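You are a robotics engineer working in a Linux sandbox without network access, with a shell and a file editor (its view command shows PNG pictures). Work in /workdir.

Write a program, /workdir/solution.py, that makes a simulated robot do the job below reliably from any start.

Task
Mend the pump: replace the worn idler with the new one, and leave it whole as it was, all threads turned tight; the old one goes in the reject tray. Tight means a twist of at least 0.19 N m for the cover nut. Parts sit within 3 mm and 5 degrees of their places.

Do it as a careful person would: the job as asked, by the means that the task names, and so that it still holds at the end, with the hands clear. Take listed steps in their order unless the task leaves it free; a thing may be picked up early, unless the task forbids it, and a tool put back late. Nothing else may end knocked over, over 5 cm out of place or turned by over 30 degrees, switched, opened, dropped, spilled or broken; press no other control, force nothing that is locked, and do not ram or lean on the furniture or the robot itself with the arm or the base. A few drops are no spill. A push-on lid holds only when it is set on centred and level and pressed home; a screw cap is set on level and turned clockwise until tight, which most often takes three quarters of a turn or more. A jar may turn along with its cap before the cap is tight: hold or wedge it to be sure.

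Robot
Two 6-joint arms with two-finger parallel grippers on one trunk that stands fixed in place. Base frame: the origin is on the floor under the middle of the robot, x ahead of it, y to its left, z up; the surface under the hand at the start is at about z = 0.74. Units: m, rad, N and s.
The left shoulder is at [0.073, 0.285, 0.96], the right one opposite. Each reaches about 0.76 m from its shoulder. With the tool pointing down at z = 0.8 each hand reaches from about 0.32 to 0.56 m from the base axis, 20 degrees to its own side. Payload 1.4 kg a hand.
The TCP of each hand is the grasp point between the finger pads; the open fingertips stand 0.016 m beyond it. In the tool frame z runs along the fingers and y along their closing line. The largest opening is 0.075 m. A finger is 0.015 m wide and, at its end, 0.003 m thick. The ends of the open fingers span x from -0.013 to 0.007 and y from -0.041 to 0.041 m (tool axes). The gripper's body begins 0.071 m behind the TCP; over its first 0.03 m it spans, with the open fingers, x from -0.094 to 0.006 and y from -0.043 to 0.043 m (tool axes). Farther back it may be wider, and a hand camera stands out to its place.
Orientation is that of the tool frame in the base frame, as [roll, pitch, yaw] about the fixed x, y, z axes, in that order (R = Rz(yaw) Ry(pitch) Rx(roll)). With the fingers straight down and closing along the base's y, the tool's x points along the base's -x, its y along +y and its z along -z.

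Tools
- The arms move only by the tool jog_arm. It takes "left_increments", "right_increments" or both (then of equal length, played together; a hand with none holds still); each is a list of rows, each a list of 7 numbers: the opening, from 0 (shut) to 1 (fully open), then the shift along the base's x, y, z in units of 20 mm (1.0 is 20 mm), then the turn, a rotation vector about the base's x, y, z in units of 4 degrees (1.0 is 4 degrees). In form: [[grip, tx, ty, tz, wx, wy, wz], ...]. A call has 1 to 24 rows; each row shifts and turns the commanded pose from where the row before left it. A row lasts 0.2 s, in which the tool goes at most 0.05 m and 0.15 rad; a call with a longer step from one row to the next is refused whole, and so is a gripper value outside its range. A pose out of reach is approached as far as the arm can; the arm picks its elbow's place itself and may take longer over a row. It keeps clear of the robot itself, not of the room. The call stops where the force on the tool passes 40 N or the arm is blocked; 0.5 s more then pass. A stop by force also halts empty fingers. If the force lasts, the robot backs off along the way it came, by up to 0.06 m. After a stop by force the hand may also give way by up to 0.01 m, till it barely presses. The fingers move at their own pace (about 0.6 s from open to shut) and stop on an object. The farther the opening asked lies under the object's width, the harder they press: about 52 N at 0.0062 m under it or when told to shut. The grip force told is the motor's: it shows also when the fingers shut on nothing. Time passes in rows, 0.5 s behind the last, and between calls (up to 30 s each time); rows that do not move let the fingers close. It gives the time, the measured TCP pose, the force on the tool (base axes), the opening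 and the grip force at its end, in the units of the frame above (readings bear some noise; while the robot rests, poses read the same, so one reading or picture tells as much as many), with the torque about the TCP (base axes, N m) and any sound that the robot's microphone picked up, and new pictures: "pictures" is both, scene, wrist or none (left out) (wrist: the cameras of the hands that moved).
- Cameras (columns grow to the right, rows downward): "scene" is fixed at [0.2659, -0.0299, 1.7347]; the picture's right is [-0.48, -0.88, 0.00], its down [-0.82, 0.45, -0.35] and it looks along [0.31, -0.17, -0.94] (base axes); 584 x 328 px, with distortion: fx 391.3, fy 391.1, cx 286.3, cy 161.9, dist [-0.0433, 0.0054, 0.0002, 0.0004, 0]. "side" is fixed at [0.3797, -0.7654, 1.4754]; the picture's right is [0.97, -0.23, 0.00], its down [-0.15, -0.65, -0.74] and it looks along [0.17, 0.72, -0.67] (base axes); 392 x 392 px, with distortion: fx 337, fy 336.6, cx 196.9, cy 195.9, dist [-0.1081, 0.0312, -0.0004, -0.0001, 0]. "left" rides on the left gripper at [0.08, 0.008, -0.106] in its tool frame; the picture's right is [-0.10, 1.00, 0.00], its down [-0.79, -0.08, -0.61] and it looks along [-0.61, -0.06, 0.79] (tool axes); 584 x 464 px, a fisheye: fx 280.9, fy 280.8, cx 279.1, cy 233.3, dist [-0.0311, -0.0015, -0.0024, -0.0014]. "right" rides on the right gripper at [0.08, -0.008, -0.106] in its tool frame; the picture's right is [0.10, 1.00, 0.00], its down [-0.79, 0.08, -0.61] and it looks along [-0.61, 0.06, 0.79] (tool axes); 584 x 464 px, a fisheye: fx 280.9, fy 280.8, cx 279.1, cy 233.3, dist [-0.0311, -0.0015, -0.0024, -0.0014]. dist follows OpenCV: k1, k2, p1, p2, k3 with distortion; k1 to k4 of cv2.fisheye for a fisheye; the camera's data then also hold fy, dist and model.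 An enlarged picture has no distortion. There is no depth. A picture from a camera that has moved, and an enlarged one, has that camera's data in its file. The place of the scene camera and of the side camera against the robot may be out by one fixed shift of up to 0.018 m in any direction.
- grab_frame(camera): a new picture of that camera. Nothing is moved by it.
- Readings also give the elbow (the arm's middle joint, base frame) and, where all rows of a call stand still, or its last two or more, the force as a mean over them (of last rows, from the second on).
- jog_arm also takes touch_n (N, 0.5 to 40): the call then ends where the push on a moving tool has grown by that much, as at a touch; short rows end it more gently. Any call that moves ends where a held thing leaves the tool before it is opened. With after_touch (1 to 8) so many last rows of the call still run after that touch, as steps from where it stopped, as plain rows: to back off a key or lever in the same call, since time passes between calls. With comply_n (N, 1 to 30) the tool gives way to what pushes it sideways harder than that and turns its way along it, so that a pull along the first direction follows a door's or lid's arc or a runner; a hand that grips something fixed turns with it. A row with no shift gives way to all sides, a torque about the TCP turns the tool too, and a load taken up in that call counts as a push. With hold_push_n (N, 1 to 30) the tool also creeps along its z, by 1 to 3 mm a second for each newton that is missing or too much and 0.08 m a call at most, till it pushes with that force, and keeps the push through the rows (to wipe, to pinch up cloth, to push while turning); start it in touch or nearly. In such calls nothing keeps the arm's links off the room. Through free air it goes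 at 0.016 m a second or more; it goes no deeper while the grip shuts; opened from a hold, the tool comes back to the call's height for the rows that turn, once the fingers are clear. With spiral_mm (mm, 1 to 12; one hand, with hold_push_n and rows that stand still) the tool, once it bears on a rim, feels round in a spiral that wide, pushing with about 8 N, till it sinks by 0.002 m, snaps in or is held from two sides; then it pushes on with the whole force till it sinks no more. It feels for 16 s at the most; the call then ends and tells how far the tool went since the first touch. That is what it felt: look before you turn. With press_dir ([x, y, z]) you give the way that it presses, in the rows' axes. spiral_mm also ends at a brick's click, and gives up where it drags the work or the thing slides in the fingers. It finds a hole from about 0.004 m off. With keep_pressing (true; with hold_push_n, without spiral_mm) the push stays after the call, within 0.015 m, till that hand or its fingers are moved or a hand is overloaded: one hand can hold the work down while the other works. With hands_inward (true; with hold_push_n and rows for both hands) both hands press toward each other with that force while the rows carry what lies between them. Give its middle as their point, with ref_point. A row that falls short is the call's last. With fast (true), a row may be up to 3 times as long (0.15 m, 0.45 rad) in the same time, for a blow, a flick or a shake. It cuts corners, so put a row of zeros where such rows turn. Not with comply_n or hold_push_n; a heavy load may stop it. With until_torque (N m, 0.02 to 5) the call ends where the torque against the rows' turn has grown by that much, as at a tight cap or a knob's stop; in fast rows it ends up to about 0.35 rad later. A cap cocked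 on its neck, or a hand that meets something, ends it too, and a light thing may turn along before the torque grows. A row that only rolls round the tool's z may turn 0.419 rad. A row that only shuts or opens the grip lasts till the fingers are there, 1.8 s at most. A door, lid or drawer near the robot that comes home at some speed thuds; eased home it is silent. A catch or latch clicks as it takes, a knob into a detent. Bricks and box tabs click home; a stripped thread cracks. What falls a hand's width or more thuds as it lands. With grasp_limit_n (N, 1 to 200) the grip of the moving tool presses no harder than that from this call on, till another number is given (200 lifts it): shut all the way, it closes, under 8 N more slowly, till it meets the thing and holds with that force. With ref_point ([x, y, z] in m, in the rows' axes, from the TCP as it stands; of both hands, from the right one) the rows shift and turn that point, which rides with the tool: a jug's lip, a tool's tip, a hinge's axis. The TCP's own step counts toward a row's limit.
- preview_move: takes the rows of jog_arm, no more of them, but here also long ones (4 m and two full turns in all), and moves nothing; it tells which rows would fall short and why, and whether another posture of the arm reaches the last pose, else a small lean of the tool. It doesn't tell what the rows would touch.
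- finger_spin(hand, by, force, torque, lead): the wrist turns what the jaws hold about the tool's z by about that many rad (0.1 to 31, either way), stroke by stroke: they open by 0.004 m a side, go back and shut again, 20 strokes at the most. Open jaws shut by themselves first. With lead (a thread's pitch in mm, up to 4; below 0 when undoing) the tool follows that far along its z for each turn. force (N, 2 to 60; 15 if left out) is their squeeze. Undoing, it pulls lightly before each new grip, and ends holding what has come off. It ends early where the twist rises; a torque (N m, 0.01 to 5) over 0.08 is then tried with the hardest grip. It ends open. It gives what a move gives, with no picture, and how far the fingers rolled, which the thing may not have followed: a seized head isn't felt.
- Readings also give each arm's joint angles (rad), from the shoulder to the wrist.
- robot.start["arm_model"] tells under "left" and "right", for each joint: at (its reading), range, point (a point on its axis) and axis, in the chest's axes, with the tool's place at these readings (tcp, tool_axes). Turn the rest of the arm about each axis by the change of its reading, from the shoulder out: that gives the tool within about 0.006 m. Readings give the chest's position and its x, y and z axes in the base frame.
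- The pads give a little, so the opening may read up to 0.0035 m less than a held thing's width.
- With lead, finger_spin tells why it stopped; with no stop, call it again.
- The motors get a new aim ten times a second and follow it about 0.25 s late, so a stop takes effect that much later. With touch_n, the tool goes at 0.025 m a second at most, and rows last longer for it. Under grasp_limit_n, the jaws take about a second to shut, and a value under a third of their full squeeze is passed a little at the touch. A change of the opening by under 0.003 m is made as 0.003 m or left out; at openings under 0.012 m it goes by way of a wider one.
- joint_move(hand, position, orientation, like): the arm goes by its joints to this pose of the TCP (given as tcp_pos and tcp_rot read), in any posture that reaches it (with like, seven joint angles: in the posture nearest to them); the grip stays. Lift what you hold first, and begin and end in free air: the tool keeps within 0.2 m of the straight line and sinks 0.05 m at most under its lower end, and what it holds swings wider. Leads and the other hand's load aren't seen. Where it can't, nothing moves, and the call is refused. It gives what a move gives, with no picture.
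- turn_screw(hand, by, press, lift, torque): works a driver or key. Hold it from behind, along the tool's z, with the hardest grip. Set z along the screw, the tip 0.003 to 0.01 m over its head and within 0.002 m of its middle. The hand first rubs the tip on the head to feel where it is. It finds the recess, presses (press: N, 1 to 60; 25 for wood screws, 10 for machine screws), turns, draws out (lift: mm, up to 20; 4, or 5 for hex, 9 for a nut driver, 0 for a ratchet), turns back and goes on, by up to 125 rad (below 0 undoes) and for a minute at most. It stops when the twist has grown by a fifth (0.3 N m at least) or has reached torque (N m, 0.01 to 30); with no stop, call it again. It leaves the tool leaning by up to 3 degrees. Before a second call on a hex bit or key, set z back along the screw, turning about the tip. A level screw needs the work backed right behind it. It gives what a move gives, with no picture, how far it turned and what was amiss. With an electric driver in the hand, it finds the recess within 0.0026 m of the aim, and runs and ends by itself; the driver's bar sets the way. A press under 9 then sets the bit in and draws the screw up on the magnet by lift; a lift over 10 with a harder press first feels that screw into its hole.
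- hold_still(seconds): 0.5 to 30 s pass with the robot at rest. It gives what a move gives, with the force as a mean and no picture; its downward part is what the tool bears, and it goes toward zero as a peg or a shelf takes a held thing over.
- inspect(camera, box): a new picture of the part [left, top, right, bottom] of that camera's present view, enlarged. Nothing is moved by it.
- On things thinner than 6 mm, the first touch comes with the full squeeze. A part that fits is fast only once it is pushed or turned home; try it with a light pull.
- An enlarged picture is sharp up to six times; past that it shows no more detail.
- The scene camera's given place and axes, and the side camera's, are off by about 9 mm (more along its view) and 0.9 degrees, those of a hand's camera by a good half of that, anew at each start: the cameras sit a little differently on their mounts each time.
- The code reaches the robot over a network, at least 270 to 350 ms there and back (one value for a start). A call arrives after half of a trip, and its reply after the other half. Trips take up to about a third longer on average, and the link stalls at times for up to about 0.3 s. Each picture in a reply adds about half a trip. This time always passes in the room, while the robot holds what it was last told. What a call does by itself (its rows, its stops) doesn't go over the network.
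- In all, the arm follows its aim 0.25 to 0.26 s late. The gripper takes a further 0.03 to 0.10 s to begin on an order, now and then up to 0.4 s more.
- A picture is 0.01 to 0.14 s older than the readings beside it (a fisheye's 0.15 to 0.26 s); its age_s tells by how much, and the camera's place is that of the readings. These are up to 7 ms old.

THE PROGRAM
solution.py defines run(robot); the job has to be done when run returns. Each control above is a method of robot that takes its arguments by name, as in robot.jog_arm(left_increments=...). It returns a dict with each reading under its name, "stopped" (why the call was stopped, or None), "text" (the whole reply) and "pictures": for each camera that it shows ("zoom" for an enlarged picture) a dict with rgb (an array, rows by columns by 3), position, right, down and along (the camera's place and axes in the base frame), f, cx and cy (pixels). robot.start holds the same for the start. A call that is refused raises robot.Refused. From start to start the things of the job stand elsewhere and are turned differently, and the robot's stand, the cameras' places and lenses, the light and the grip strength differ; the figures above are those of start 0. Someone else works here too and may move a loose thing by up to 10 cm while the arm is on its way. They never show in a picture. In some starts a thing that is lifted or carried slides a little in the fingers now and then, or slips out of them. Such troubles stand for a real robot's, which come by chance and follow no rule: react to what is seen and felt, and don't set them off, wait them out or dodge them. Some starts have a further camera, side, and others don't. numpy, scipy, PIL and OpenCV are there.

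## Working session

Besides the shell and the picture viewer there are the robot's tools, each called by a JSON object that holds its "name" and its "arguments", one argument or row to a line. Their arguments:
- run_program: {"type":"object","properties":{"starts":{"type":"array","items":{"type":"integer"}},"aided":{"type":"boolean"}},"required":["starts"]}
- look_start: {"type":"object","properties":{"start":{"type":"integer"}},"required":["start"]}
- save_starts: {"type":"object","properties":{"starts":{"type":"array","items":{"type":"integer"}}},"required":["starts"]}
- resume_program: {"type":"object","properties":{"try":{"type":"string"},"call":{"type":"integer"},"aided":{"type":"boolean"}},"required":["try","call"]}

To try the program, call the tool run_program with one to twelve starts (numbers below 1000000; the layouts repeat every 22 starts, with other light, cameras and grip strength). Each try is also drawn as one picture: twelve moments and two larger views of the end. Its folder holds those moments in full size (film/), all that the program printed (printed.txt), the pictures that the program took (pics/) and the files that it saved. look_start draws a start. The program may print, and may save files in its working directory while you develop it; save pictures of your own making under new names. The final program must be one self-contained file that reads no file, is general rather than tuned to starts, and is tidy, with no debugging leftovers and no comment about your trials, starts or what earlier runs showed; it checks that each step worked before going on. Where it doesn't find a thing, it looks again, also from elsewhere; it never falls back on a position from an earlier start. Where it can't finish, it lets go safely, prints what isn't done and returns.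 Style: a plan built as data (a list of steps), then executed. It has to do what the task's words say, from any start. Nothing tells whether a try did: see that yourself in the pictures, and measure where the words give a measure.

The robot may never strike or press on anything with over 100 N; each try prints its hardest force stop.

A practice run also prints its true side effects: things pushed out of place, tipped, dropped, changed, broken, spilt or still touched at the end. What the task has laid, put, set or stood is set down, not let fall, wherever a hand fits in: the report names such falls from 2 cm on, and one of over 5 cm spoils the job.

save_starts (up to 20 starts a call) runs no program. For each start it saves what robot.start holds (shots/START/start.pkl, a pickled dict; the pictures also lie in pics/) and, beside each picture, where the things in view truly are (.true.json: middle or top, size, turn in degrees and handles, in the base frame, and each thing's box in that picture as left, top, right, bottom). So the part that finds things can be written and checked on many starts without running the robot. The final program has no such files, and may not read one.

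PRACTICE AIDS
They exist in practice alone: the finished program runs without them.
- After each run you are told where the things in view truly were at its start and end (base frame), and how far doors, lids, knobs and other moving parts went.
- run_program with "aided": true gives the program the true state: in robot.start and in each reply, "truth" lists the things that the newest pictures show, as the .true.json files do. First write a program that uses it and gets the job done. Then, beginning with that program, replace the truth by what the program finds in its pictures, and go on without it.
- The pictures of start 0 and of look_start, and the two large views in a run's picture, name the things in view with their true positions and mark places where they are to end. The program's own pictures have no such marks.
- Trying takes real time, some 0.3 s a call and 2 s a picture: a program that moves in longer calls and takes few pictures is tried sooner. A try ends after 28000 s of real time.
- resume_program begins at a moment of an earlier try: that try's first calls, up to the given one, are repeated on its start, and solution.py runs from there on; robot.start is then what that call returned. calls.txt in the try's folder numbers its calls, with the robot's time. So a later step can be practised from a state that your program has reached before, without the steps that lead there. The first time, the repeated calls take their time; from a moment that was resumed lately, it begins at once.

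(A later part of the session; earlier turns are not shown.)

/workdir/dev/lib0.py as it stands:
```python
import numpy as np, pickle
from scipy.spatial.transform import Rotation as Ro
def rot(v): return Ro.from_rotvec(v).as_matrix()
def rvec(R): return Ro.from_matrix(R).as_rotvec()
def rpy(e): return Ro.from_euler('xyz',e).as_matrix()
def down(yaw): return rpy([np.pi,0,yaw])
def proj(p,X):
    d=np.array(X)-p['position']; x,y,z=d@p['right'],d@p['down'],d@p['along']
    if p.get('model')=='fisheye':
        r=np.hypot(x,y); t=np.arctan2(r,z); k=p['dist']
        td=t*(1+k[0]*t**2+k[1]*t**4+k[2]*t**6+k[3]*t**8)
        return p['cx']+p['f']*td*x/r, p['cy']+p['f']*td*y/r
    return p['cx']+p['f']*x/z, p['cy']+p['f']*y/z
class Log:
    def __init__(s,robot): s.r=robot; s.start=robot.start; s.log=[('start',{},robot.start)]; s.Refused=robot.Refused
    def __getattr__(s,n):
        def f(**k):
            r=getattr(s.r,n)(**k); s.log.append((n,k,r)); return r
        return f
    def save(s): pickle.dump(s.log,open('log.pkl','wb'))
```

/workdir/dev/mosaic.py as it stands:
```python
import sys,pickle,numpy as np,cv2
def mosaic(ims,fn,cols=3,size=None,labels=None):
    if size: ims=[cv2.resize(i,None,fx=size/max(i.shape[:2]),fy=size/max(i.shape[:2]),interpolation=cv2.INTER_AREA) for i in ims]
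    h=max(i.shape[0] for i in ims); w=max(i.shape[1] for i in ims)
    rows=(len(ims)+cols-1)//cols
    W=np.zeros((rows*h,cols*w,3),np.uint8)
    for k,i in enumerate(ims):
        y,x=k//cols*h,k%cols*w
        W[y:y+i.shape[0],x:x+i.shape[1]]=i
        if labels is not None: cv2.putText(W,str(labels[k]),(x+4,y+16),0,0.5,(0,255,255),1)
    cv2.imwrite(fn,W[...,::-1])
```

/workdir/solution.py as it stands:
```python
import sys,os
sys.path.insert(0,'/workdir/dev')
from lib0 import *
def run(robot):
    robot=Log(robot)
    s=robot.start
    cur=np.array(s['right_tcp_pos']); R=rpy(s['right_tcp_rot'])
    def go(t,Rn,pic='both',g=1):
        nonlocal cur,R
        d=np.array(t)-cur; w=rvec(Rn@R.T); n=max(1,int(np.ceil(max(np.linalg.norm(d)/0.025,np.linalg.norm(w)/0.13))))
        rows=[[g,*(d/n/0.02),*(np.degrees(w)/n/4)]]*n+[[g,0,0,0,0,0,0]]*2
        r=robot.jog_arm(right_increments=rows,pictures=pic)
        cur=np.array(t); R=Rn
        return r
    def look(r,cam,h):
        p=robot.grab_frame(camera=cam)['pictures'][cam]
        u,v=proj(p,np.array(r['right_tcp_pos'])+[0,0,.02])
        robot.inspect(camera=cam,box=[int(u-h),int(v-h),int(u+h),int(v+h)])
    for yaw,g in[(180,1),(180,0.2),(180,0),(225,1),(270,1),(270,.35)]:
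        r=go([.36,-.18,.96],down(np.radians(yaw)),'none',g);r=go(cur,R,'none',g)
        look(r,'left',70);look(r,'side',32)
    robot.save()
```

View /workdir/dev/m1.png

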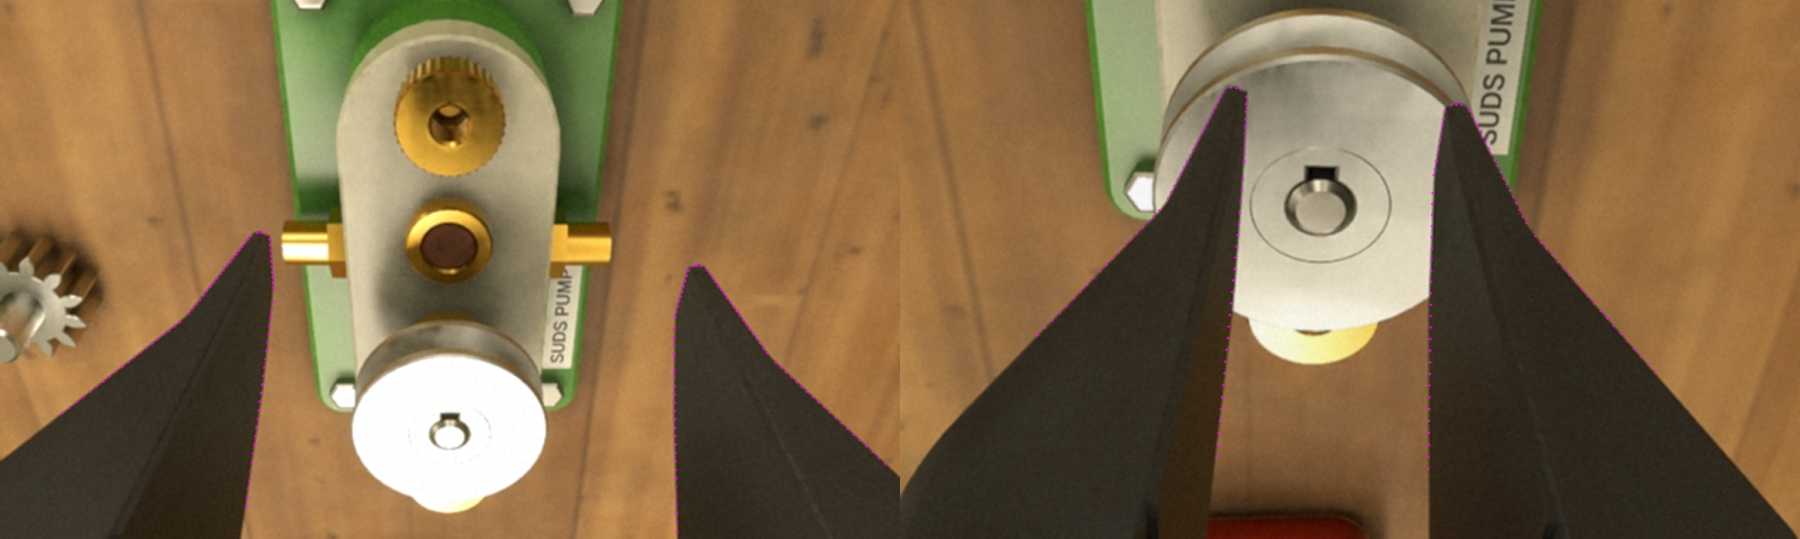

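```bash
cd /workdir
mkdir -p src; cat > src/a_geometry.py <<'E'
import cv2
import numpy as np
from scipy.spatial.transform import Rotation

MM = 1e-3
DEG = np.pi / 180
inv = np.linalg.inv
norm = np.linalg.norm


class Trouble(Exception):
    """A step did not work out."""


# ---------------------------------------------------------------- geometry

def rot(vector):
    return Rotation.from_rotvec(vector).as_matrix()


def rvec(matrix):
    return Rotation.from_matrix(matrix[:3, :3]).as_rotvec()


def pose(rotation=np.eye(3), place=(0, 0, 0)):
    out = np.eye(4)
    out[:3, :3], out[:3, 3] = rotation, place
    return out


def at(x=0.0, y=0.0, z=0.0, yaw=0.0):
    """An upright pose, given in millimetres and radians."""
    return pose(rot([0, 0, yaw]), np.array([x, y, z]) * MM)


def apply(frame, points):
    return points @ frame[:3, :3].T + frame[:3, 3]


def gap(here, there):
    """The shift and the turn that lead from one pose to another, in their common axes."""
    return np.r_[there[:3, 3] - here[:3, 3], rvec(there[:3, :3] @ here[:3, :3].T)]


def moved(frame, step):
    return pose(rot(step[3:]) @ frame[:3, :3], frame[:3, 3] + step[:3])


def yaw_of(frame):
    return np.arctan2(frame[1, 0] - frame[0, 1] * np.sign(frame[2, 2]),
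                      frame[0, 0] + frame[1, 1] * np.sign(frame[2, 2]))


def tilt_of(frame):
    return np.arccos(np.clip(frame[2, 2], -1, 1))


def wrap(angle, period=2 * np.pi):
    return (angle + period / 2) % period - period / 2


E
cat > src/b_shapes.py <<'E'
# ---------------------------------------------------------------- shapes (millimetres)

def line(corners, z=None, step=2.0, closed=False):
    """Points and directions along a polyline, at the height z if its corners are plane."""
    corners = np.array(corners, float)
    if z is not None:
        corners = np.c_[corners, np.full(len(corners), z)]
    out = []
    for a, b in zip(corners if closed else corners[:-1], np.roll(corners, -1, 0)):
        n = max(1, round(norm(b - a) / step))
        share = (np.arange(n)[:, None] + 1) / (n + 1)
        out.append(np.c_[a + share * (b - a), np.tile((b - a) / norm(b - a), (n, 1))])
    return np.vstack(out)


def ring(x, radius, z, step=1.5):
    n = round(2 * np.pi * radius / step)
    c, s = np.cos(np.arange(n) * 2 * np.pi / n), np.sin(np.arange(n) * 2 * np.pi / n)
    return np.c_[x + radius * c, radius * s, np.full(n, z), -s, c, np.zeros(n)]


def oval(half_x, half_y, radius, z, step=2.5):
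    """The outline of a rectangle with round corners."""
    a, b = half_x - radius, half_y - radius
    arcs = ring(0, radius, z, step)
    arcs[:, :2] += np.where(arcs[:, :2] < 0, -1, 1) * [a, b]
    sides = [line([(-a, s * half_y), (a, s * half_y)], z, step) for s in (1, -1) if a > 1]
    sides += [line([(s * half_x, -b), (s * half_x, b)], z, step) for s in (1, -1) if b > 1]
    return np.vstack([arcs] + sides)


def hexagon(x, y, radius, z):
    angles = (30 + 60 * np.arange(6)) * DEG
    return line(np.c_[x + radius * np.cos(angles), y + radius * np.sin(angles)], z, closed=True)


def post(x, radius, low, high):
    return x, 0, radius, radius, radius, low, high


class Shape:
    """A rigid thing as its visible edges, the round posts that show an outline, and the blocks that it fills.

    A block is (x, y, half length, half width, corner radius, bottom, top)."""

    def __init__(self, edges, blocks, posts=()):
        edges = np.vstack(edges)
        self.points, self.directions = edges[:, :3] * MM, edges[:, 3:]
        self.blocks = np.array(list(blocks) + list(posts), float) * MM
        self.posts = np.array(posts, float).reshape(-1, 7) * MM
        b = self.blocks
        self.low = np.r_[(b[:, :2] - b[:, 2:4]).min(0), b[:, 5].min()]
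        self.high = np.r_[(b[:, :2] + b[:, 2:4]).max(0), b[:, 6].max()]

    def outline(self, eye):
        """Edge points and their directions as seen from a point in the shape's frame."""
        points, directions = [self.points], [self.directions]
        for x, y, radius, _, _, low, high in self.posts:
            heights = np.arange(low + MM, high - 0.5 * MM, 1.5 * MM)
            away = eye[:2] - [x, y]
            if norm(away) > max(2 * radius, 0.25 * abs(eye[2] - high)):
                for side in (1, -1):
                    a = np.arctan2(away[1], away[0]) + side * np.arccos(radius / norm(away))
                    points.append(np.c_[np.tile([x + radius * np.cos(a), y + radius * np.sin(a)],
                                                (len(heights), 1)), heights])
                    directions.append(np.tile([0.0, 0.0, 1.0], (len(heights), 1)))
        return np.vstack(points), np.vstack(directions)

    def holds(self, points, margin):
        """Which points lie inside the shape, grown by a margin."""
        inside = np.zeros(len(points), bool)
        near = np.flatnonzero(((points > self.low - margin) & (points < self.high + margin)).all(1))
        p = points[near]
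        for x, y, half_x, half_y, radius, low, high in self.blocks:
            dx = np.maximum(abs(p[:, 0] - x) - half_x + radius, 0)
            dy = np.maximum(abs(p[:, 1] - y) - half_y + radius, 0)
            inside[near] |= (np.hypot(dx, dy) < radius + margin) & (p[:, 2] > low - margin) & (p[:, 2] < high + margin)
        return inside


class Fingers(Shape):
    """The two fingers at a given opening, in the tool frame."""

    OUTLINE = np.array([(5, 17.5, -35), (4.85, 7.63, -10.9), (5, 2.8, 16), (5, 0.07, 16), (-7.44, 0, 16),
                        (-33.6, 0.82, -15)])

    def __init__(self, opening):
        self.half = opening / 2
        edges = [line((self.OUTLINE + [0, self.half / MM, 0]) * [1, side, 1], step=1.2) for side in (1, -1)]
        super().__init__(edges, [(-44, 0, 50, 90, 1, -100, 16)])

    def holds(self, points, margin):
        margin = 0.8 if margin < 0 else margin / MM
        x, y, z = points.T / MM
        y = abs(y) - self.half / MM
        finger = ((z < 16 + margin) & (z > -71) & (x < 5 + margin) & (x > -7.5 - margin + 0.85 * (z - 16))
                  & (y > -margin) & (y < np.interp(z, [-71, -35, -10.9, 16], [34, 17.5, 7.6, 2.8]) + margin))
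        return finger | ((z < -60) & (z > -100) & (x < 8) & (x > -95) & (y < 50))


STUD_X, AXLE_X = 58, 18
FLOOR_Z, DECK_Z, COVER_TOP_Z, PULLEY_Z = 24, 42, 56, 82

BASE = Shape(
    [oval(85.1, 50.1, 10.5, 9.7), oval(83.1, 48.1, 8.5, 12),
     line([(-62.1, -46.65), (-15.9, -46.65), (-15.9, -35.35), (-62.1, -35.35)], 12, closed=True)]
    + [hexagon(a * 72, b * 38, 5.55, 16.6) for a in (1, -1) for b in (1, -1)],
    [(0, 0, 85, 50, 10, 0, 9.7), (0, 0, 72, 29, 29, 0, DECK_Z), (0, 0, 6.5, 51, 1, 20, 35), (0, 0, 10, 37, 1, 16, 38)])
COVER = Shape(
    [oval(72.2, 29.1, 29.1, 13)] + [ring(x, 11.35, 21) for x in (AXLE_X, -AXLE_X)],
    [(0, 0, 72, 29, 29, 0, 13)] + [post(x, 11.3, 13, 21) for x in (AXLE_X, -AXLE_X)])
NUT = Shape([ring(0, 12.35, 21, 1), ring(0, 4.9, 21, 1)], [post(0, 12.4, 10, 21), post(0, 7.5, 0, 10)])
PULLEY = Shape([ring(0, 25.5, 15.8), ring(0, 11.2, 15.8)], [post(0, 25.5, 0, 15.8)])
IDLER = Shape([ring(0, 6, 40, 1)], [post(0, 15, 0, 17)], [post(0, 7, 18, 39)])
DRIVER = Shape([ring(0, 4, 75, 1)], [post(0, 15, 0, 17)], [post(0, 7, 18, 58)])


E
cat > src/c_vision.py <<'E'
# ---------------------------------------------------------------- seeing

class View:
    """A picture with its lens. `camera` is the camera's pose as the robot gives it."""

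    def __init__(self, picture):
        self.rgb = np.asarray(picture["rgb"])
        self.focal = np.array([picture["f"], picture.get("fy", picture["f"])])
        self.centre = np.array([picture["cx"], picture["cy"]])
        self.lens, self.dist = picture.get("model"), picture.get("dist")
        axes = np.c_[picture["right"], picture["down"], picture["along"]]
        self.camera = pose(Rotation.from_matrix(axes).as_matrix(), picture["position"])
        self.size = np.array(self.rgb.shape[1::-1])
        self.blurred = {}

    def pixels(self, points):
        """Where points, given in the camera's frame, show."""
        if self.lens == "fisheye":
            r = np.maximum(norm(points[..., :2], axis=-1, keepdims=True), 1e-9)
            t = np.minimum(np.arctan2(r, points[..., 2:]), 1.5)
            flat = points[..., :2] / r * t * (1 + sum(k * t ** (2 * i + 2) for i, k in enumerate(self.dist)))
        else:
            flat = points[..., :2] / np.maximum(points[..., 2:], 1e-3)
            if self.lens:
                r2 = np.minimum((flat ** 2).sum(-1, keepdims=True), 2)
                flat = flat * (1 + self.dist[0] * r2 + self.dist[1] * r2 ** 2)
        return flat * self.focal + self.centre

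    def smooth(self, sigma):
        if sigma not in self.blurred:
            self.blurred[sigma] = cv2.GaussianBlur(16 * np.sqrt(self.rgb.astype(np.float32) + 10), (0, 0), sigma)
        return self.blurred[sigma]

    def project(self, frame, points, directions):
        """Pixels and unit normals of edge points."""
        pixels = self.pixels(apply(frame, points))
        along = self.pixels(apply(frame, points + 0.1 * MM * directions)) - pixels
        along /= np.maximum(norm(along, axis=1, keepdims=True), 1e-9)
        return pixels, np.c_[along[:, 1], -along[:, 0]]

    def nearest_edges(self, pixels, normals, reach, sigma):
        """For each pixel, the distance along its normal to the likeliest edge, and that edge's contrast."""
        steps = np.arange(-2.5 * reach - 2, 2.5 * reach + 2.01, 0.5)
        grid = (pixels[:, None] + normals[:, None] * steps[:, None]).astype(np.float32)
        profile = cv2.remap(self.smooth(sigma), grid[..., 0], grid[..., 1], cv2.INTER_CUBIC,
                            borderMode=cv2.BORDER_REPLICATE)
        slope, steps = norm(profile[:, 2:] - profile[:, :-2], axis=2), steps[2:-2]
        before, here, after = slope[:, :-2], slope[:, 1:-1], slope[:, 2:]
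        merit = ((here > before) & (here >= after)) * np.sqrt(here) * np.exp(-0.5 * (steps / reach) ** 2)
        best = np.arange(len(pixels)), merit.argmax(1)
        bend = np.minimum(before[best] - 2 * here[best] + after[best], -1e-6)
        offsets = steps[best[1]] + np.clip(0.25 * (before[best] - after[best]) / bend, -0.5, 0.5)
        return offsets, np.where(merit[best] > 0, here[best], 0)


RAY_STEPS = np.r_[0.7, 1.3, 2, 3, np.arange(4.5, 130, 2)] * MM


def in_sight(view, bodies, others, spare=0):
    """The edges of `bodies` that neither they nor `others` hide, in the camera's frame.

    Both are lists of (shape, its pose in the camera's frame)."""
    points, directions = [], []
    for shape, frame in bodies:
        p, d = shape.outline(inv(frame)[:3, 3])
        points.append(apply(frame, p))
        directions.append(d @ frame[:3, :3].T)
    points, directions = np.vstack(points), np.vstack(directions)
    pixels = view.pixels(points)
    shown = ((pixels > 3 - spare) & (pixels < view.size - 4 + spare)).all(1)
    points, directions = points[shown], directions[shown]
    rays = (points[:, None] * (1 - RAY_STEPS[:, None] / norm(points, axis=1)[:, None, None])).reshape(-1, 3)
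    hidden = np.zeros(len(rays), bool)
    for shape, frame in list(bodies) + list(others):
        if not (isinstance(shape, Fingers) and shape is bodies[0][0]):
            hidden |= shape.holds(apply(inv(frame), rays), -0.25 * MM)
    clear = ~hidden.reshape(-1, len(RAY_STEPS)).any(1)
    return points[clear], directions[clear]


class Match:
    """The pose of a thing in the camera's frame, with the share and the number of its edge points that were seen."""

    def __init__(self, frame, support=0.0, count=0):
        self.frame, self.support, self.count = frame, support, count


def refine(view, bodies, others, frame, slack, prior=None, reaches=(6, 4, 3, 2, 1.5, 1.2)):
    """Pulls a group of bodies onto the edges of the picture.

    `bodies` are (shape, pose in the group's frame), `frame` is the group's pose in the camera's frame, and
    `slack` tells how far it may lie from `prior`: three shifts and three turns, in the group's own axes."""
    prior = frame if prior is None else prior
    stiffness = np.diag(0.5 / np.asarray(slack, float) ** 2)
    for reach in reaches:
        points, directions = in_sight(view, [(shape, frame @ place) for shape, place in bodies], others)
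        if len(points) < 20:
            return Match(frame)
        points, directions = apply(inv(frame), points), directions @ frame[:3, :3]
        for _ in range(2):
            pixels, normals = view.project(frame, points, directions)
            offsets, contrast = view.nearest_edges(pixels, normals, reach, 1.6 if reach > 2 else 1.0)
            jacobian = np.stack([((view.pixels(apply(frame @ moved(np.eye(4), 1e-5 * e), points)) - pixels)
                                  * normals).sum(1) / 1e-5 for e in np.eye(6)], 1)
            drift, step = gap(inv(frame) @ prior, np.eye(4)), np.zeros(6)
            for _ in range(4):
                weight = contrast / (contrast + 8) / (1 + ((offsets - jacobian @ step) / (0.4 * reach)) ** 2)
                step = np.linalg.solve(jacobian.T @ (jacobian * weight[:, None]) + stiffness,
                                       jacobian.T @ (weight * offsets) - stiffness @ drift)
            frame = frame @ moved(np.eye(4), step)
    found = (abs(offsets - jacobian @ step) < 1) & (contrast > 3)
    return Match(frame, found.mean(), found.sum())


def sweep(view, bodies, others, frames, reach, keep=1):
    """Slides each of the poses `frames` over the picture by up to `reach` pixels; returns the best of them."""
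    cell, bins = 3, 12
    r = int(reach / cell) + 1
    pad = 2 * r + 2
    image = view.smooth(2.2)
    gx, gy = (cv2.Sobel(image, -1, *d)[::cell, ::cell] / 8 for d in ((1, 0), (0, 1)))
    xx, yy, xy = (gx * gx).sum(2), (gy * gy).sum(2), (gx * gy).sum(2)
    energy = (np.sqrt(xx + yy) + 2.5) ** 2
    fields = [np.pad(((xx - yy) * np.cos(a) + 2 * xy * np.sin(a)) / energy, pad)
              for a in np.arange(bins) * 2 * np.pi / bins]
    results = []
    for frame in frames:
        points, directions = in_sight(view, [(shape, frame @ place) for shape, place in bodies], others, reach)
        if len(points) < 20:
            continue
        every = len(points) // 350 + 1
        pixels, normals = view.project(np.eye(4), points[::every], directions[::every])
        slots = np.round(np.arctan2(normals[:, 1], normals[:, 0]) / np.pi * bins).astype(int) % bins
        score = np.zeros((2 * r + 1, 2 * r + 1), np.float32)
        for (x, y), slot in zip(np.round(pixels / cell).astype(int) + pad, slots):
            score += fields[slot][y - r:y + r + 1, x - r:x + r + 1]
        shift = (np.array(np.unravel_index(score.argmax(), score.shape))[::-1] - r) * cell
        middle = points.mean(0)
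        aim = middle + np.r_[shift / view.focal, 0] * middle[2]
        swing = pose(rot(np.cross(middle / norm(middle), aim / norm(aim))))
        results.append((score.max() / len(pixels), swing @ frame))
    return [frame for _, frame in sorted(results, key=lambda result: -result[0])[:keep]]


E
cat > src/d_arm.py <<'E'
# ---------------------------------------------------------------- the working arm

JOINTS = [0, 1, 3, 4, 5, 6]
FULL_OPENING = 0.075
ROW_SHIFT, ROW_TURN = 0.02, 4 * DEG
MOUNT = pose(Rotation.from_euler("xyz", [-37.77, 0, 84.45], degrees=True).as_matrix(), [0.0788, -0.0082, -0.1052])


def read_pose(reply, side):
    return pose(Rotation.from_euler("xyz", reply[side + "_tcp_rot"]).as_matrix(), reply[side + "_tcp_pos"])


def rows_for(step, opening, pace, turn=0.12):
    """Rows of jog_arm that make a step at up to `pace` metres and `turn` radians a row."""
    n = max(1, int(np.ceil(max(norm(step[:3]) / pace, norm(step[3:]) / turn))))
    grip = float(np.clip(opening / FULL_OPENING, 0, 1))
    return [[grip, *map(float, step[:3] / n / ROW_SHIFT), *map(float, step[3:] / n / ROW_TURN)]] * n


class Chain:
    """The right arm's kinematics in the base frame."""

    def __init__(self, start):
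        model = start["arm_model"]["right"]
        chest = pose(np.array(start["chest axes"]).T, start["chest position"])
        self.zero, self.limits = np.array(model["at"])[JOINTS], np.array(model["range"])[JOINTS]
        self.points = apply(chest, np.array(model["point"])[JOINTS])
        axes = np.array(model["axis"])[JOINTS] @ chest[:3, :3].T
        self.axes = axes / norm(axes, axis=1, keepdims=True)
        self.tool = chest @ pose(Rotation.from_matrix(np.array(model["tool_axes"]).T).as_matrix(), model["tcp"])

    def forward(self, angles):
        """The tool's pose and its Jacobian."""
        frame, points, axes = np.eye(4), [], []
        for point, axis, turn in zip(self.points, self.axes, rot(self.axes * (angles - self.zero)[:, None])):
            points.append(apply(frame, point))
            axes.append(frame[:3, :3] @ axis)
            frame = frame @ pose(turn, point - turn @ point)
        frame = frame @ self.tool
        return frame, np.vstack([np.cross(axes, frame[:3, 3] - np.array(points)).T, np.array(axes).T])

    def inverse(self, target, angles):
        """The joint angles that put the tool at a pose, or None."""
        for _ in range(30):
            frame, jacobian = self.forward(angles)
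            error = gap(frame, target)
            if norm(error) < 2e-5:
                return angles
            step = np.linalg.solve(jacobian.T @ jacobian + 1e-5 * np.eye(6), jacobian.T @ error)
            angles = angles + step * min(1, 0.5 / norm(step))
        return None


class Arm:
    """The right arm, moved in the pump's frame.

    Its joints are not quite where they are read and its camera is not quite where it is said to be. Each sighting
    of the pump improves an estimate of these errors, and what is left over corrects the moves that follow."""

    SPREAD = np.r_[np.array([0.5, 0.7, 0.7, 3, 3, 3]) * DEG, 0.05, 0.05, 0.02, 0.3]

    def __init__(self, robot):
        self.robot, self.chain = robot, Chain(robot.start)
        self.lens = View(robot.start["pictures"]["right"])
        self.mount = MOUNT
        self.opening = FULL_OPENING
        self.errors, self.first_guess = np.zeros(10), np.eye(4)
        self.sightings, self.leftover = [], np.eye(4)
        self.note(robot.start)

    def note(self, reply):
        self.reply, self.read = reply, read_pose(reply, "right")
        self.angles = np.array(reply["right_joint angles"])[JOINTS]
        self.width = reply["right_gripper_width"]
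        return reply

    def pump(self, errors=None):
        """The pump's pose in the base frame."""
        errors = self.errors if errors is None else errors
        return moved(self.first_guess, np.r_[errors[6:9], 0, 0, errors[9]])

    def model(self, read, angles, errors):
        bent = self.chain.forward(angles + errors[:6])[0] @ inv(self.chain.forward(angles)[0])
        return inv(self.pump(errors)) @ bent @ read

    @property
    def tool(self):
        """The tool's true pose in the pump's frame."""
        return self.leftover @ self.model(self.read, self.angles, self.errors)

    @property
    def camera(self):
        return self.tool @ self.mount

    def sighted(self, tool):
        """Takes in the tool's pose as a picture of the pump shows it."""
        self.sightings = [s for s in self.sightings if abs(s[1] - self.angles).max() > 0.08]
        self.sightings.append((self.read, self.angles, tool))
        noise = np.repeat([1 * MM, 0.25 * DEG], 3)

        def misfit(errors):
            return np.concatenate([gap(self.model(read, angles, errors), seen) / noise
                                   for read, angles, seen in self.sightings[-8:]] + [errors / self.SPREAD])

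        for _ in range(2):
            now = misfit(self.errors)
            jacobian = np.stack([(misfit(self.errors + 1e-5 * e) - now) / 1e-5 for e in np.eye(10)], 1)
            self.errors = self.errors - np.linalg.lstsq(jacobian, now, rcond=None)[0]
        self.leftover = tool @ inv(self.model(self.read, self.angles, self.errors))

    def joints_for(self, tool):
        """The joint readings at which the tool truly has a pose, or None."""
        target = self.pump() @ inv(self.leftover) @ tool
        out = target[:2, 3] - self.chain.points[0, :2]
        heading = np.arctan2(out[1], out[0])
        roll = wrap(np.pi + heading - np.arctan2(target[1, 0], target[0, 0]))
        angles = self.chain.inverse(target, np.array([heading, 0.7, 1.3, 1.1, 1.57, roll]))
        return None if angles is None else angles - self.errors[:6]

    def room(self, tool):
        """How far, in radians, the joints stay from their ends and the elbow from straight at a pose."""
        angles = self.joints_for(tool)
        if angles is None:
            return -1.0
        return min((angles - self.chain.limits[:, 0]).min(), (self.chain.limits[:, 1] - angles).min(), angles[2] - 0.3)

    def reading_for(self, tool):
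        angles = self.joints_for(tool)
        if angles is None:
            raise Trouble("a pose is out of reach")
        return moved(self.chain.forward(angles)[0], gap(self.chain.forward(self.angles)[0], self.read))

    def play(self, rows, **options):
        for first in range(0, len(rows), 24):
            self.note(self.robot.jog_arm(right_increments=rows[first:first + 24], **options))
            if self.reply["stopped"]:
                break
        return self.reply["stopped"]

    def go(self, *tools, pace=0.025, within=None, **options):
        """Moves through poses. With `within`, takes up the joints' lag till the last is read that closely."""
        rows, last = [], self.read
        for tool in tools:
            target = self.reading_for(tool)
            rows += rows_for(gap(last, target), self.opening, pace)
            last = target
        stopped = self.play(rows, **options)
        for _ in range(4 if within else 0):
            left = gap(self.read, last)
            if stopped or (norm(left[:2]) < within and abs(left[2]) < 2 * within and norm(left[3:]) < 15 * within):
                break
            stopped = self.play(rows_for(left, self.opening, pace), **options)
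        return stopped

    def grip(self, opening, **options):
        self.opening = opening
        self.play(rows_for(np.zeros(6), opening, 1) * 2, **options)

    def look(self, points):
        """An enlarged picture from the hand of some points, given in the camera's frame."""
        pixels = self.lens.pixels(points)
        low, high = pixels.min(0), pixels.max(0)
        half = float(np.clip((high - low).max() / 2 + 6, 44, 170))
        middle = np.clip((low + high) / 2, half, self.lens.size - half)
        box = [int(v) for v in (*(middle - half), *(middle + half))]
        view = View(self.robot.inspect(camera="right", box=box)["pictures"]["zoom"])
        self.read = view.camera @ inv(MOUNT)
        return view

    def fingers(self):
        return Fingers(self.width), inv(self.mount)

    def calibrate(self):
        """Finds the camera's place on the hand from the outline of the open fingers."""
        fingers = Fingers(self.width)
        body, frame = [(fingers, np.eye(4))], inv(MOUNT)
        view = self.look(apply(frame, fingers.points))
        sight = frame[:3, 3] / norm(frame[:3, 3])
        frames = [moved(frame, np.r_[sight * d * MM, 0, 0, 0]) for d in range(-18, 19, 3)]
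        start = pose(frame[:3, :3], sweep(view, body, [], frames, 50)[0][:3, 3])
        match = refine(view, body, [], start, [0.01] * 3 + [0.1 * DEG] * 3)
        self.mount = inv(match.frame)
        return match.support > 0.75


E
cat > dev/build.py <<'E'
import sys,glob
src=''.join(open(f).read() for f in sorted(glob.glob('/workdir/src/*.py')))
open('/workdir/dev/core.py','w').write(src)
if len(sys.argv)>1:
    src+='\n'+open('/workdir/dev/harness.py').read()+'\n'+''.join(open('/workdir/dev/'+a).read() for a in sys.argv[1:])
open('/workdir/solution.py','w').write(src.rstrip()+'\n')
E
cat > dev/harness.py <<'E'
import pickle,traceback,time,os
np.set_printoptions(precision=2,suppress=True,linewidth=200)
class Log:
    def __init__(s,robot,start=None): s.r=robot; s.start=start or robot.start; s.log=[('start',{},s.start)]; s.Refused=robot.Refused; s.notes=[]
    def __getattr__(s,n):
        def f(**k):
            r=getattr(s.r,n)(**k); s.log.append((n,k,r)); return r
        return f
    def save(s):
        pickle.dump(s.log,open('log.pkl','wb')); pickle.dump(s.notes,open('notes.pkl','wb'))
def fmt(T): return f"{T[:3,3]*1000} r{rvec(T)/DEG}"
def fg(g): return f"{g[:3]*1000} r{g[3:]/DEG}"
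def short(r): return f"t{r.get('time_s')} F{r.get('right_force')} M{r.get('right_moment')} w{r.get('right_gripper_width')} g{r.get('right_gripper_force')} stop:{r['stopped']} "+' | '.join(l for l in r['text'].split('\n') if not l.startswith(('time_s','left_','right_','chest','right joints allow')))
def tool_at(x,y,z,yaw=0,lean=0): return at(x,y,z,yaw)@pose(rot([np.pi,0,0])@rot([0,lean,0]))
def corners(shape,frame): return apply(frame,shape.points)
E
cat > dev/e1.py <<'E'
def run(robot):
    robot=Log(robot)
    try: main(robot)
    except Exception: traceback.print_exc(file=__import__('sys').stdout)
    robot.save()
def main(robot):
    T={t['name']:t for t in robot.start['truth']}
    c=np.array(T['pump cover']['centre'])
    arm=Arm(robot);arm.first_guess=pose(rot([0,0,-np.pi/2]),[c[0],c[1],.74])
    robot.jog_arm(left_increments=[[1,0,1.5,0,0,0,0]]*9)
    print('calib',arm.calibrate(),fg(gap(MOUNT,arm.mount)))
    on={'base':(BASE,at()),'driver':(DRIVER,at(-18,0,24)),'cover':(COVER,at(0,0,42)),'n1':(NUT,at(58,0,56)),'n2':(NUT,at(-58,0,56)),'pulley':(PULLEY,at(-18,0,82))}
    def see(first=False,held=None,tag=''):
        C=inv(arm.camera);v=arm.look(apply(C,np.vstack([BASE.points,[[-.018,0,.1]]])));C=inv(arm.camera);pred=arm.tool
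        B=[b for k,b in on.items() if k!='driver'];O=[arm.fingers(),(DRIVER,C@on['driver'][1])]+([(held[0],inv(arm.mount)@held[1])] if held else [])
        if first: C=sweep(v,B,[],[pose(rot([0,0,a*DEG]))@C for a in(-6,-3,0,3,6)],130)[0]
        m=refine(v,B,O,C,[.02]*3+[.1]*3)
        arm.sighted(inv(m.frame)@inv(arm.mount))
        print(len(robot.log)-1,'see',tag,round(m.support,2),m.count,'pred err',fg(gap(pred,arm.tool)),'left',fg(gap(arm.model(arm.read,arm.angles,arm.errors),arm.tool)))
        robot.notes.append((len(robot.log)-1,tag,list(on),m.frame,arm.mount,arm.width,held and held[1]))
    def servo(t,held=None):
        for i in range(3):
            arm.go(t,within=.6*MM);see(held=held)
            g=gap(arm.tool,t);print('   err',fg(g))
            if norm(g[:3])<.8*MM: break
    def survey(tag):
        for x,y,z,yaw in[(0,-30,140,-90),(-20,0,130,-150),(20,-10,130,-40),(30,0,125,0)]:
            arm.go(tool_at(x,y,z,yaw*DEG));see(tag=tag)
        for x in(-18,18,58):
            arm.look(apply(inv(arm.camera),np.array([[x-20,-20,50],[x+20,20,70]])*MM));robot.notes.append((len(robot.log)-1,tag+'z',list(on),inv(arm.camera),arm.mount,arm.width,None))
    def park(name,x,y,G,opening):
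        shape=on[name][0] if name in on else None
        t=at(x,y,0)@inv(G);up=t.copy();up[2,3]=arm.tool[2,3]
        arm.go(up);arm.go(at(0,0,8)@t,within=MM);print(short(arm.reply))
        arm.go(at(0,0,-6)@t,pace=.002,touch_n=5);print('down',short(arm.reply),fg(gap(t,arm.tool)))
        arm.grip(opening);arm.go(at(0,0,40)@t)
        arm.look(apply(inv(arm.camera)@at(x,y,10),np.array([[-1,-1,0],[1,1,0]])*(.07 if name=='cover' else .02)));robot.notes.append((len(robot.log)-1,'park'+name,[],inv(arm.camera)@at(x,y,0),arm.mount,arm.width,None))
        arm.go(up)
    def inhand(name,G):
        arm.look(apply(inv(arm.mount)@G,np.array([[-1,-1,0],[1,1,.5]])*(.07 if name=='cover' else .025)));robot.notes.append((len(robot.log)-1,'hand'+name,[],inv(arm.mount)@G,arm.mount,arm.width,None))
    arm.go(tool_at(0,-40,170,-90*DEG));see(True)
    arm.go(tool_at(30,0,140,0));see(True);print(arm.errors[:6]/DEG,arm.errors[6:]*1000)
    servo(tool_at(-16,0,125));servo(tool_at(-16,0,97))
    G=inv(arm.tool)@on['pulley'][1];arm.grip(0);print('grip',short(arm.reply));see();inhand('pulley',G)
    del on['pulley']
    for z in(103,110,130): arm.go(tool_at(-16,0,z),pace=.003);print('lift',short(arm.reply))
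    see(held=(PULLEY,G));inhand('pulley',G)
    park('pulley',-110,-110,G,.075)
    survey('nopulley')
    for name,x,px in(('n1',58,-50),('n2',-58,0)):
        arm.opening=.045;yaw=-60*DEG
        arm.go(tool_at(x,0,125,yaw));servo(tool_at(x,0,100,yaw));servo(tool_at(x,0,77,yaw))
        for i in range(4):
            r=arm.note(robot.finger_spin(hand='right',by=-12,lead=-1.25,force=30));print('spin',short(r));print(fmt(arm.tool),arm.angles)
            see(tag='spin')
            if r['right_gripper_force']>5: break
        arm.opening=0 if r['right_gripper_force']>5 else .045
        G=inv(arm.tool)@at(x,0,arm.tool[2,3]*1000-21);del on[name];inhand('nut',G)
        arm.go(at(0,0,125-arm.tool[2,3]*1000)@arm.tool,pace=.005);print('lift',short(arm.reply));inhand('nut',G)
        G=inv(tool_at(0,0,21))
        park('nut',px,-110,G,.045)
    survey('nonuts')
E
python3 dev/build.py e1.py
```

```text
(no output)
```

{"name": "run_program", "arguments": {
  "starts": [0],
  "aided": true
}}

```text
start 0: the program ran to its end; ended at 667 s after 170 calls; force stops 0; side effects: none; picture: runs/006_start0/film.png
truly, at the start (base frame, m): idler middle [0.614, -0.168, 0.76], turned -140.0 degrees; pump cover middle [0.47, -0.2, 0.792], turned -90.0 degrees; pump pulley middle [0.47, -0.182, 0.83], turned -90.0 degrees; cover nut middle [0.47, -0.142, 0.806], turned -90.0 degrees; cover nut middle [0.47, -0.258, 0.806], turned -90.0 degrees; worn idler middle [0.471, -0.219, 0.784], turned 75.0 degrees; pump scrap top [0.495, 0.07, 0.744], turned -87.0 degrees; reject tray middle [0.495, 0.07, 0.754], turned -87.0 degrees; safety goggles middle [0.625, -0.46, 0.777], turned -102.0 degrees
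truly, at the end (base frame, m): driving gear middle [0.47, -0.182, 0.801], turned -89.0 degrees; idler middle [0.614, -0.168, 0.76], turned -140.0 degrees; pump cover middle [0.47, -0.2, 0.792], turned -90.0 degrees; pump pulley middle [0.359, -0.094, 0.748], turned -90.0 degrees; cover nut middle [0.47, -0.142, 0.812], turned 107.0 degrees; cover nut middle [0.489, -0.331, 0.75], turned -26.0 degrees; worn idler middle [0.471, -0.219, 0.784], turned 75.0 degrees; pump scrap top [0.495, 0.07, 0.744], turned -87.0 degrees; safety goggles middle [0.625, -0.46, 0.777], turned -102.0 degrees; reject tray middle [0.495, 0.07, 0.754], turned -87.0 degrees; rubber mallet middle [0.655, 0.13, 0.769], turned -86.0 degrees; leaflet middle [0.851, -0.255, 0.873], turned -86.0 degrees
-0.35  0.43  0.02] r[0.12 0.12 0.25]
130 see  0.88 531 pred err [-0.25 -0.72 -0.75] r[ 0.    0.09 -0.12] left [ 0.95 -0.24 -1.24] r[ 0.07  0.02 -0.03]
   err [0.75 0.6  0.42] r[-0.12 -0.08 -0.15]
136 see  0.89 537 pred err [-0.75  0.05  0.99] r[-0.1   0.04  0.19] left [ 0.75  0.18 -0.59] r[-0.02  0.09  0.06]
   err [-0.54  2.56  1.93] r[ 0.8   0.23 -0.69]
138 see  0.88 533 pred err [-0.65 -0.3  -0.17] r[-0.04 -0.04  0.17] left [ 0.23  0.13 -0.67] r[-0.06  0.05  0.2 ]
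   err [ 0.82 -0.29  0.76] r[-0.03 -0.03 -0.44]
spin t419.9 F[1.2, 0.6, 0.3] M[0.02, -0.01, 0.04] w0.039 g0.1 stop:None fingers rolled: -7.435 | strokes: 7
[-56.21  -1.37  75.  ] r[-167.3   -61.96   -0.44] [ 0.48  0.7   1.55  0.84  1.58 -1.85]
140 see spin 0.86 465 pred err [-0.25  2.09 -0.02] r[-0.55 -0.43  0.  ] left [ 0.06  1.09 -0.38] r[-0.53 -0.35  0.26]
spin t492.4 F[0.2, 0.2, -0.6] M[0.03, -0.01, 0.05] w0.039 g0.0 stop:None fingers rolled: -8.221 | strokes: 6
[-55.94   0.84  78.06] r[-169.79  -54.43   -0.15] [ 0.48  0.69  1.55  0.84  1.57 -1.77]
142 see spin 0.77 424 pred err [-0.31 -0.23  0.3 ] r[-0.1   0.07  0.05] left [-0.02  0.63 -0.08] r[-0.55 -0.24  0.23]
spin t562.0 F[-1.1, -0.9, -0.1] M[0.01, -0.03, 0.01] w0.039 g0.0 stop:None fingers rolled: -7.069 | strokes: 6
[-55.76   1.7   79.65] r[-170.08  -51.75    1.56] [ 0.47  0.69  1.55  0.83  1.56 -1.75]
144 see spin 0.77 430 pred err [0.92 0.49 0.28] r[-0.01 -0.16 -0.11] left [0.7  1.06 0.17] r[-0.56 -0.37  0.14]
spin t633.0 F[-1.8, -0.5, -0.6] M[-0.04, 0.0, 0.03] w0.04 g0.0 stop:None fingers rolled: -7.086 | strokes: 6
[-54.45   2.77  79.68] r[-169.95  -52.05    2.27] [ 0.46  0.68  1.56  0.83  1.55 -1.76]
146 see spin 0.77 430 pred err [0.72 0.18 0.16] r[ 0.14  0.   -0.1 ] left [1.27 1.23 0.3 ] r[-0.43 -0.37  0.05]
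lift t636.7 F[0.1, -0.2, -1.6] M[0.03, -0.03, 0.05] w0.0448 g0.0 stop:None 
t643.8 F[1.0, 1.4, -0.9] M[-0.01, -0.04, -0.03] w0.0448 g0.1 stop:None 
down t646.0 F[-0.5, 0.0, 4.7] M[0.01, 0.07, -0.03] w0.0448 g0.0 stop:None  [ 2.29 -3.63 -3.64] r[-0.62 -0.31  0.18]
161 see nonuts 0.92 502 pred err [-1.98 -1.29 -0.07] r[0.65 0.15 0.38] left [-0.71  0.05  0.75] r[ 0.18 -0.2   0.31]
163 see nonuts 0.9 573 pred err [-1.56 -0.   -0.  ] r[-0.1  -0.13  0.04] left [-1.91 -0.08  0.69] r[ 0.1  -0.26  0.27]
165 see nonuts 0.56 335 pred err [ 3.79 -0.34 -3.89] r[-0.02  1.09 -0.1 ] left [ 1.62 -0.28 -2.66] r[0.11 0.75 0.14]
167 see nonuts 0.84 480 pred err [0.03 0.34 2.76] r[-0.5  -0.76 -0.75] left [1.47 0.09 0.09] r[-0.3  -0.   -0.58]
```

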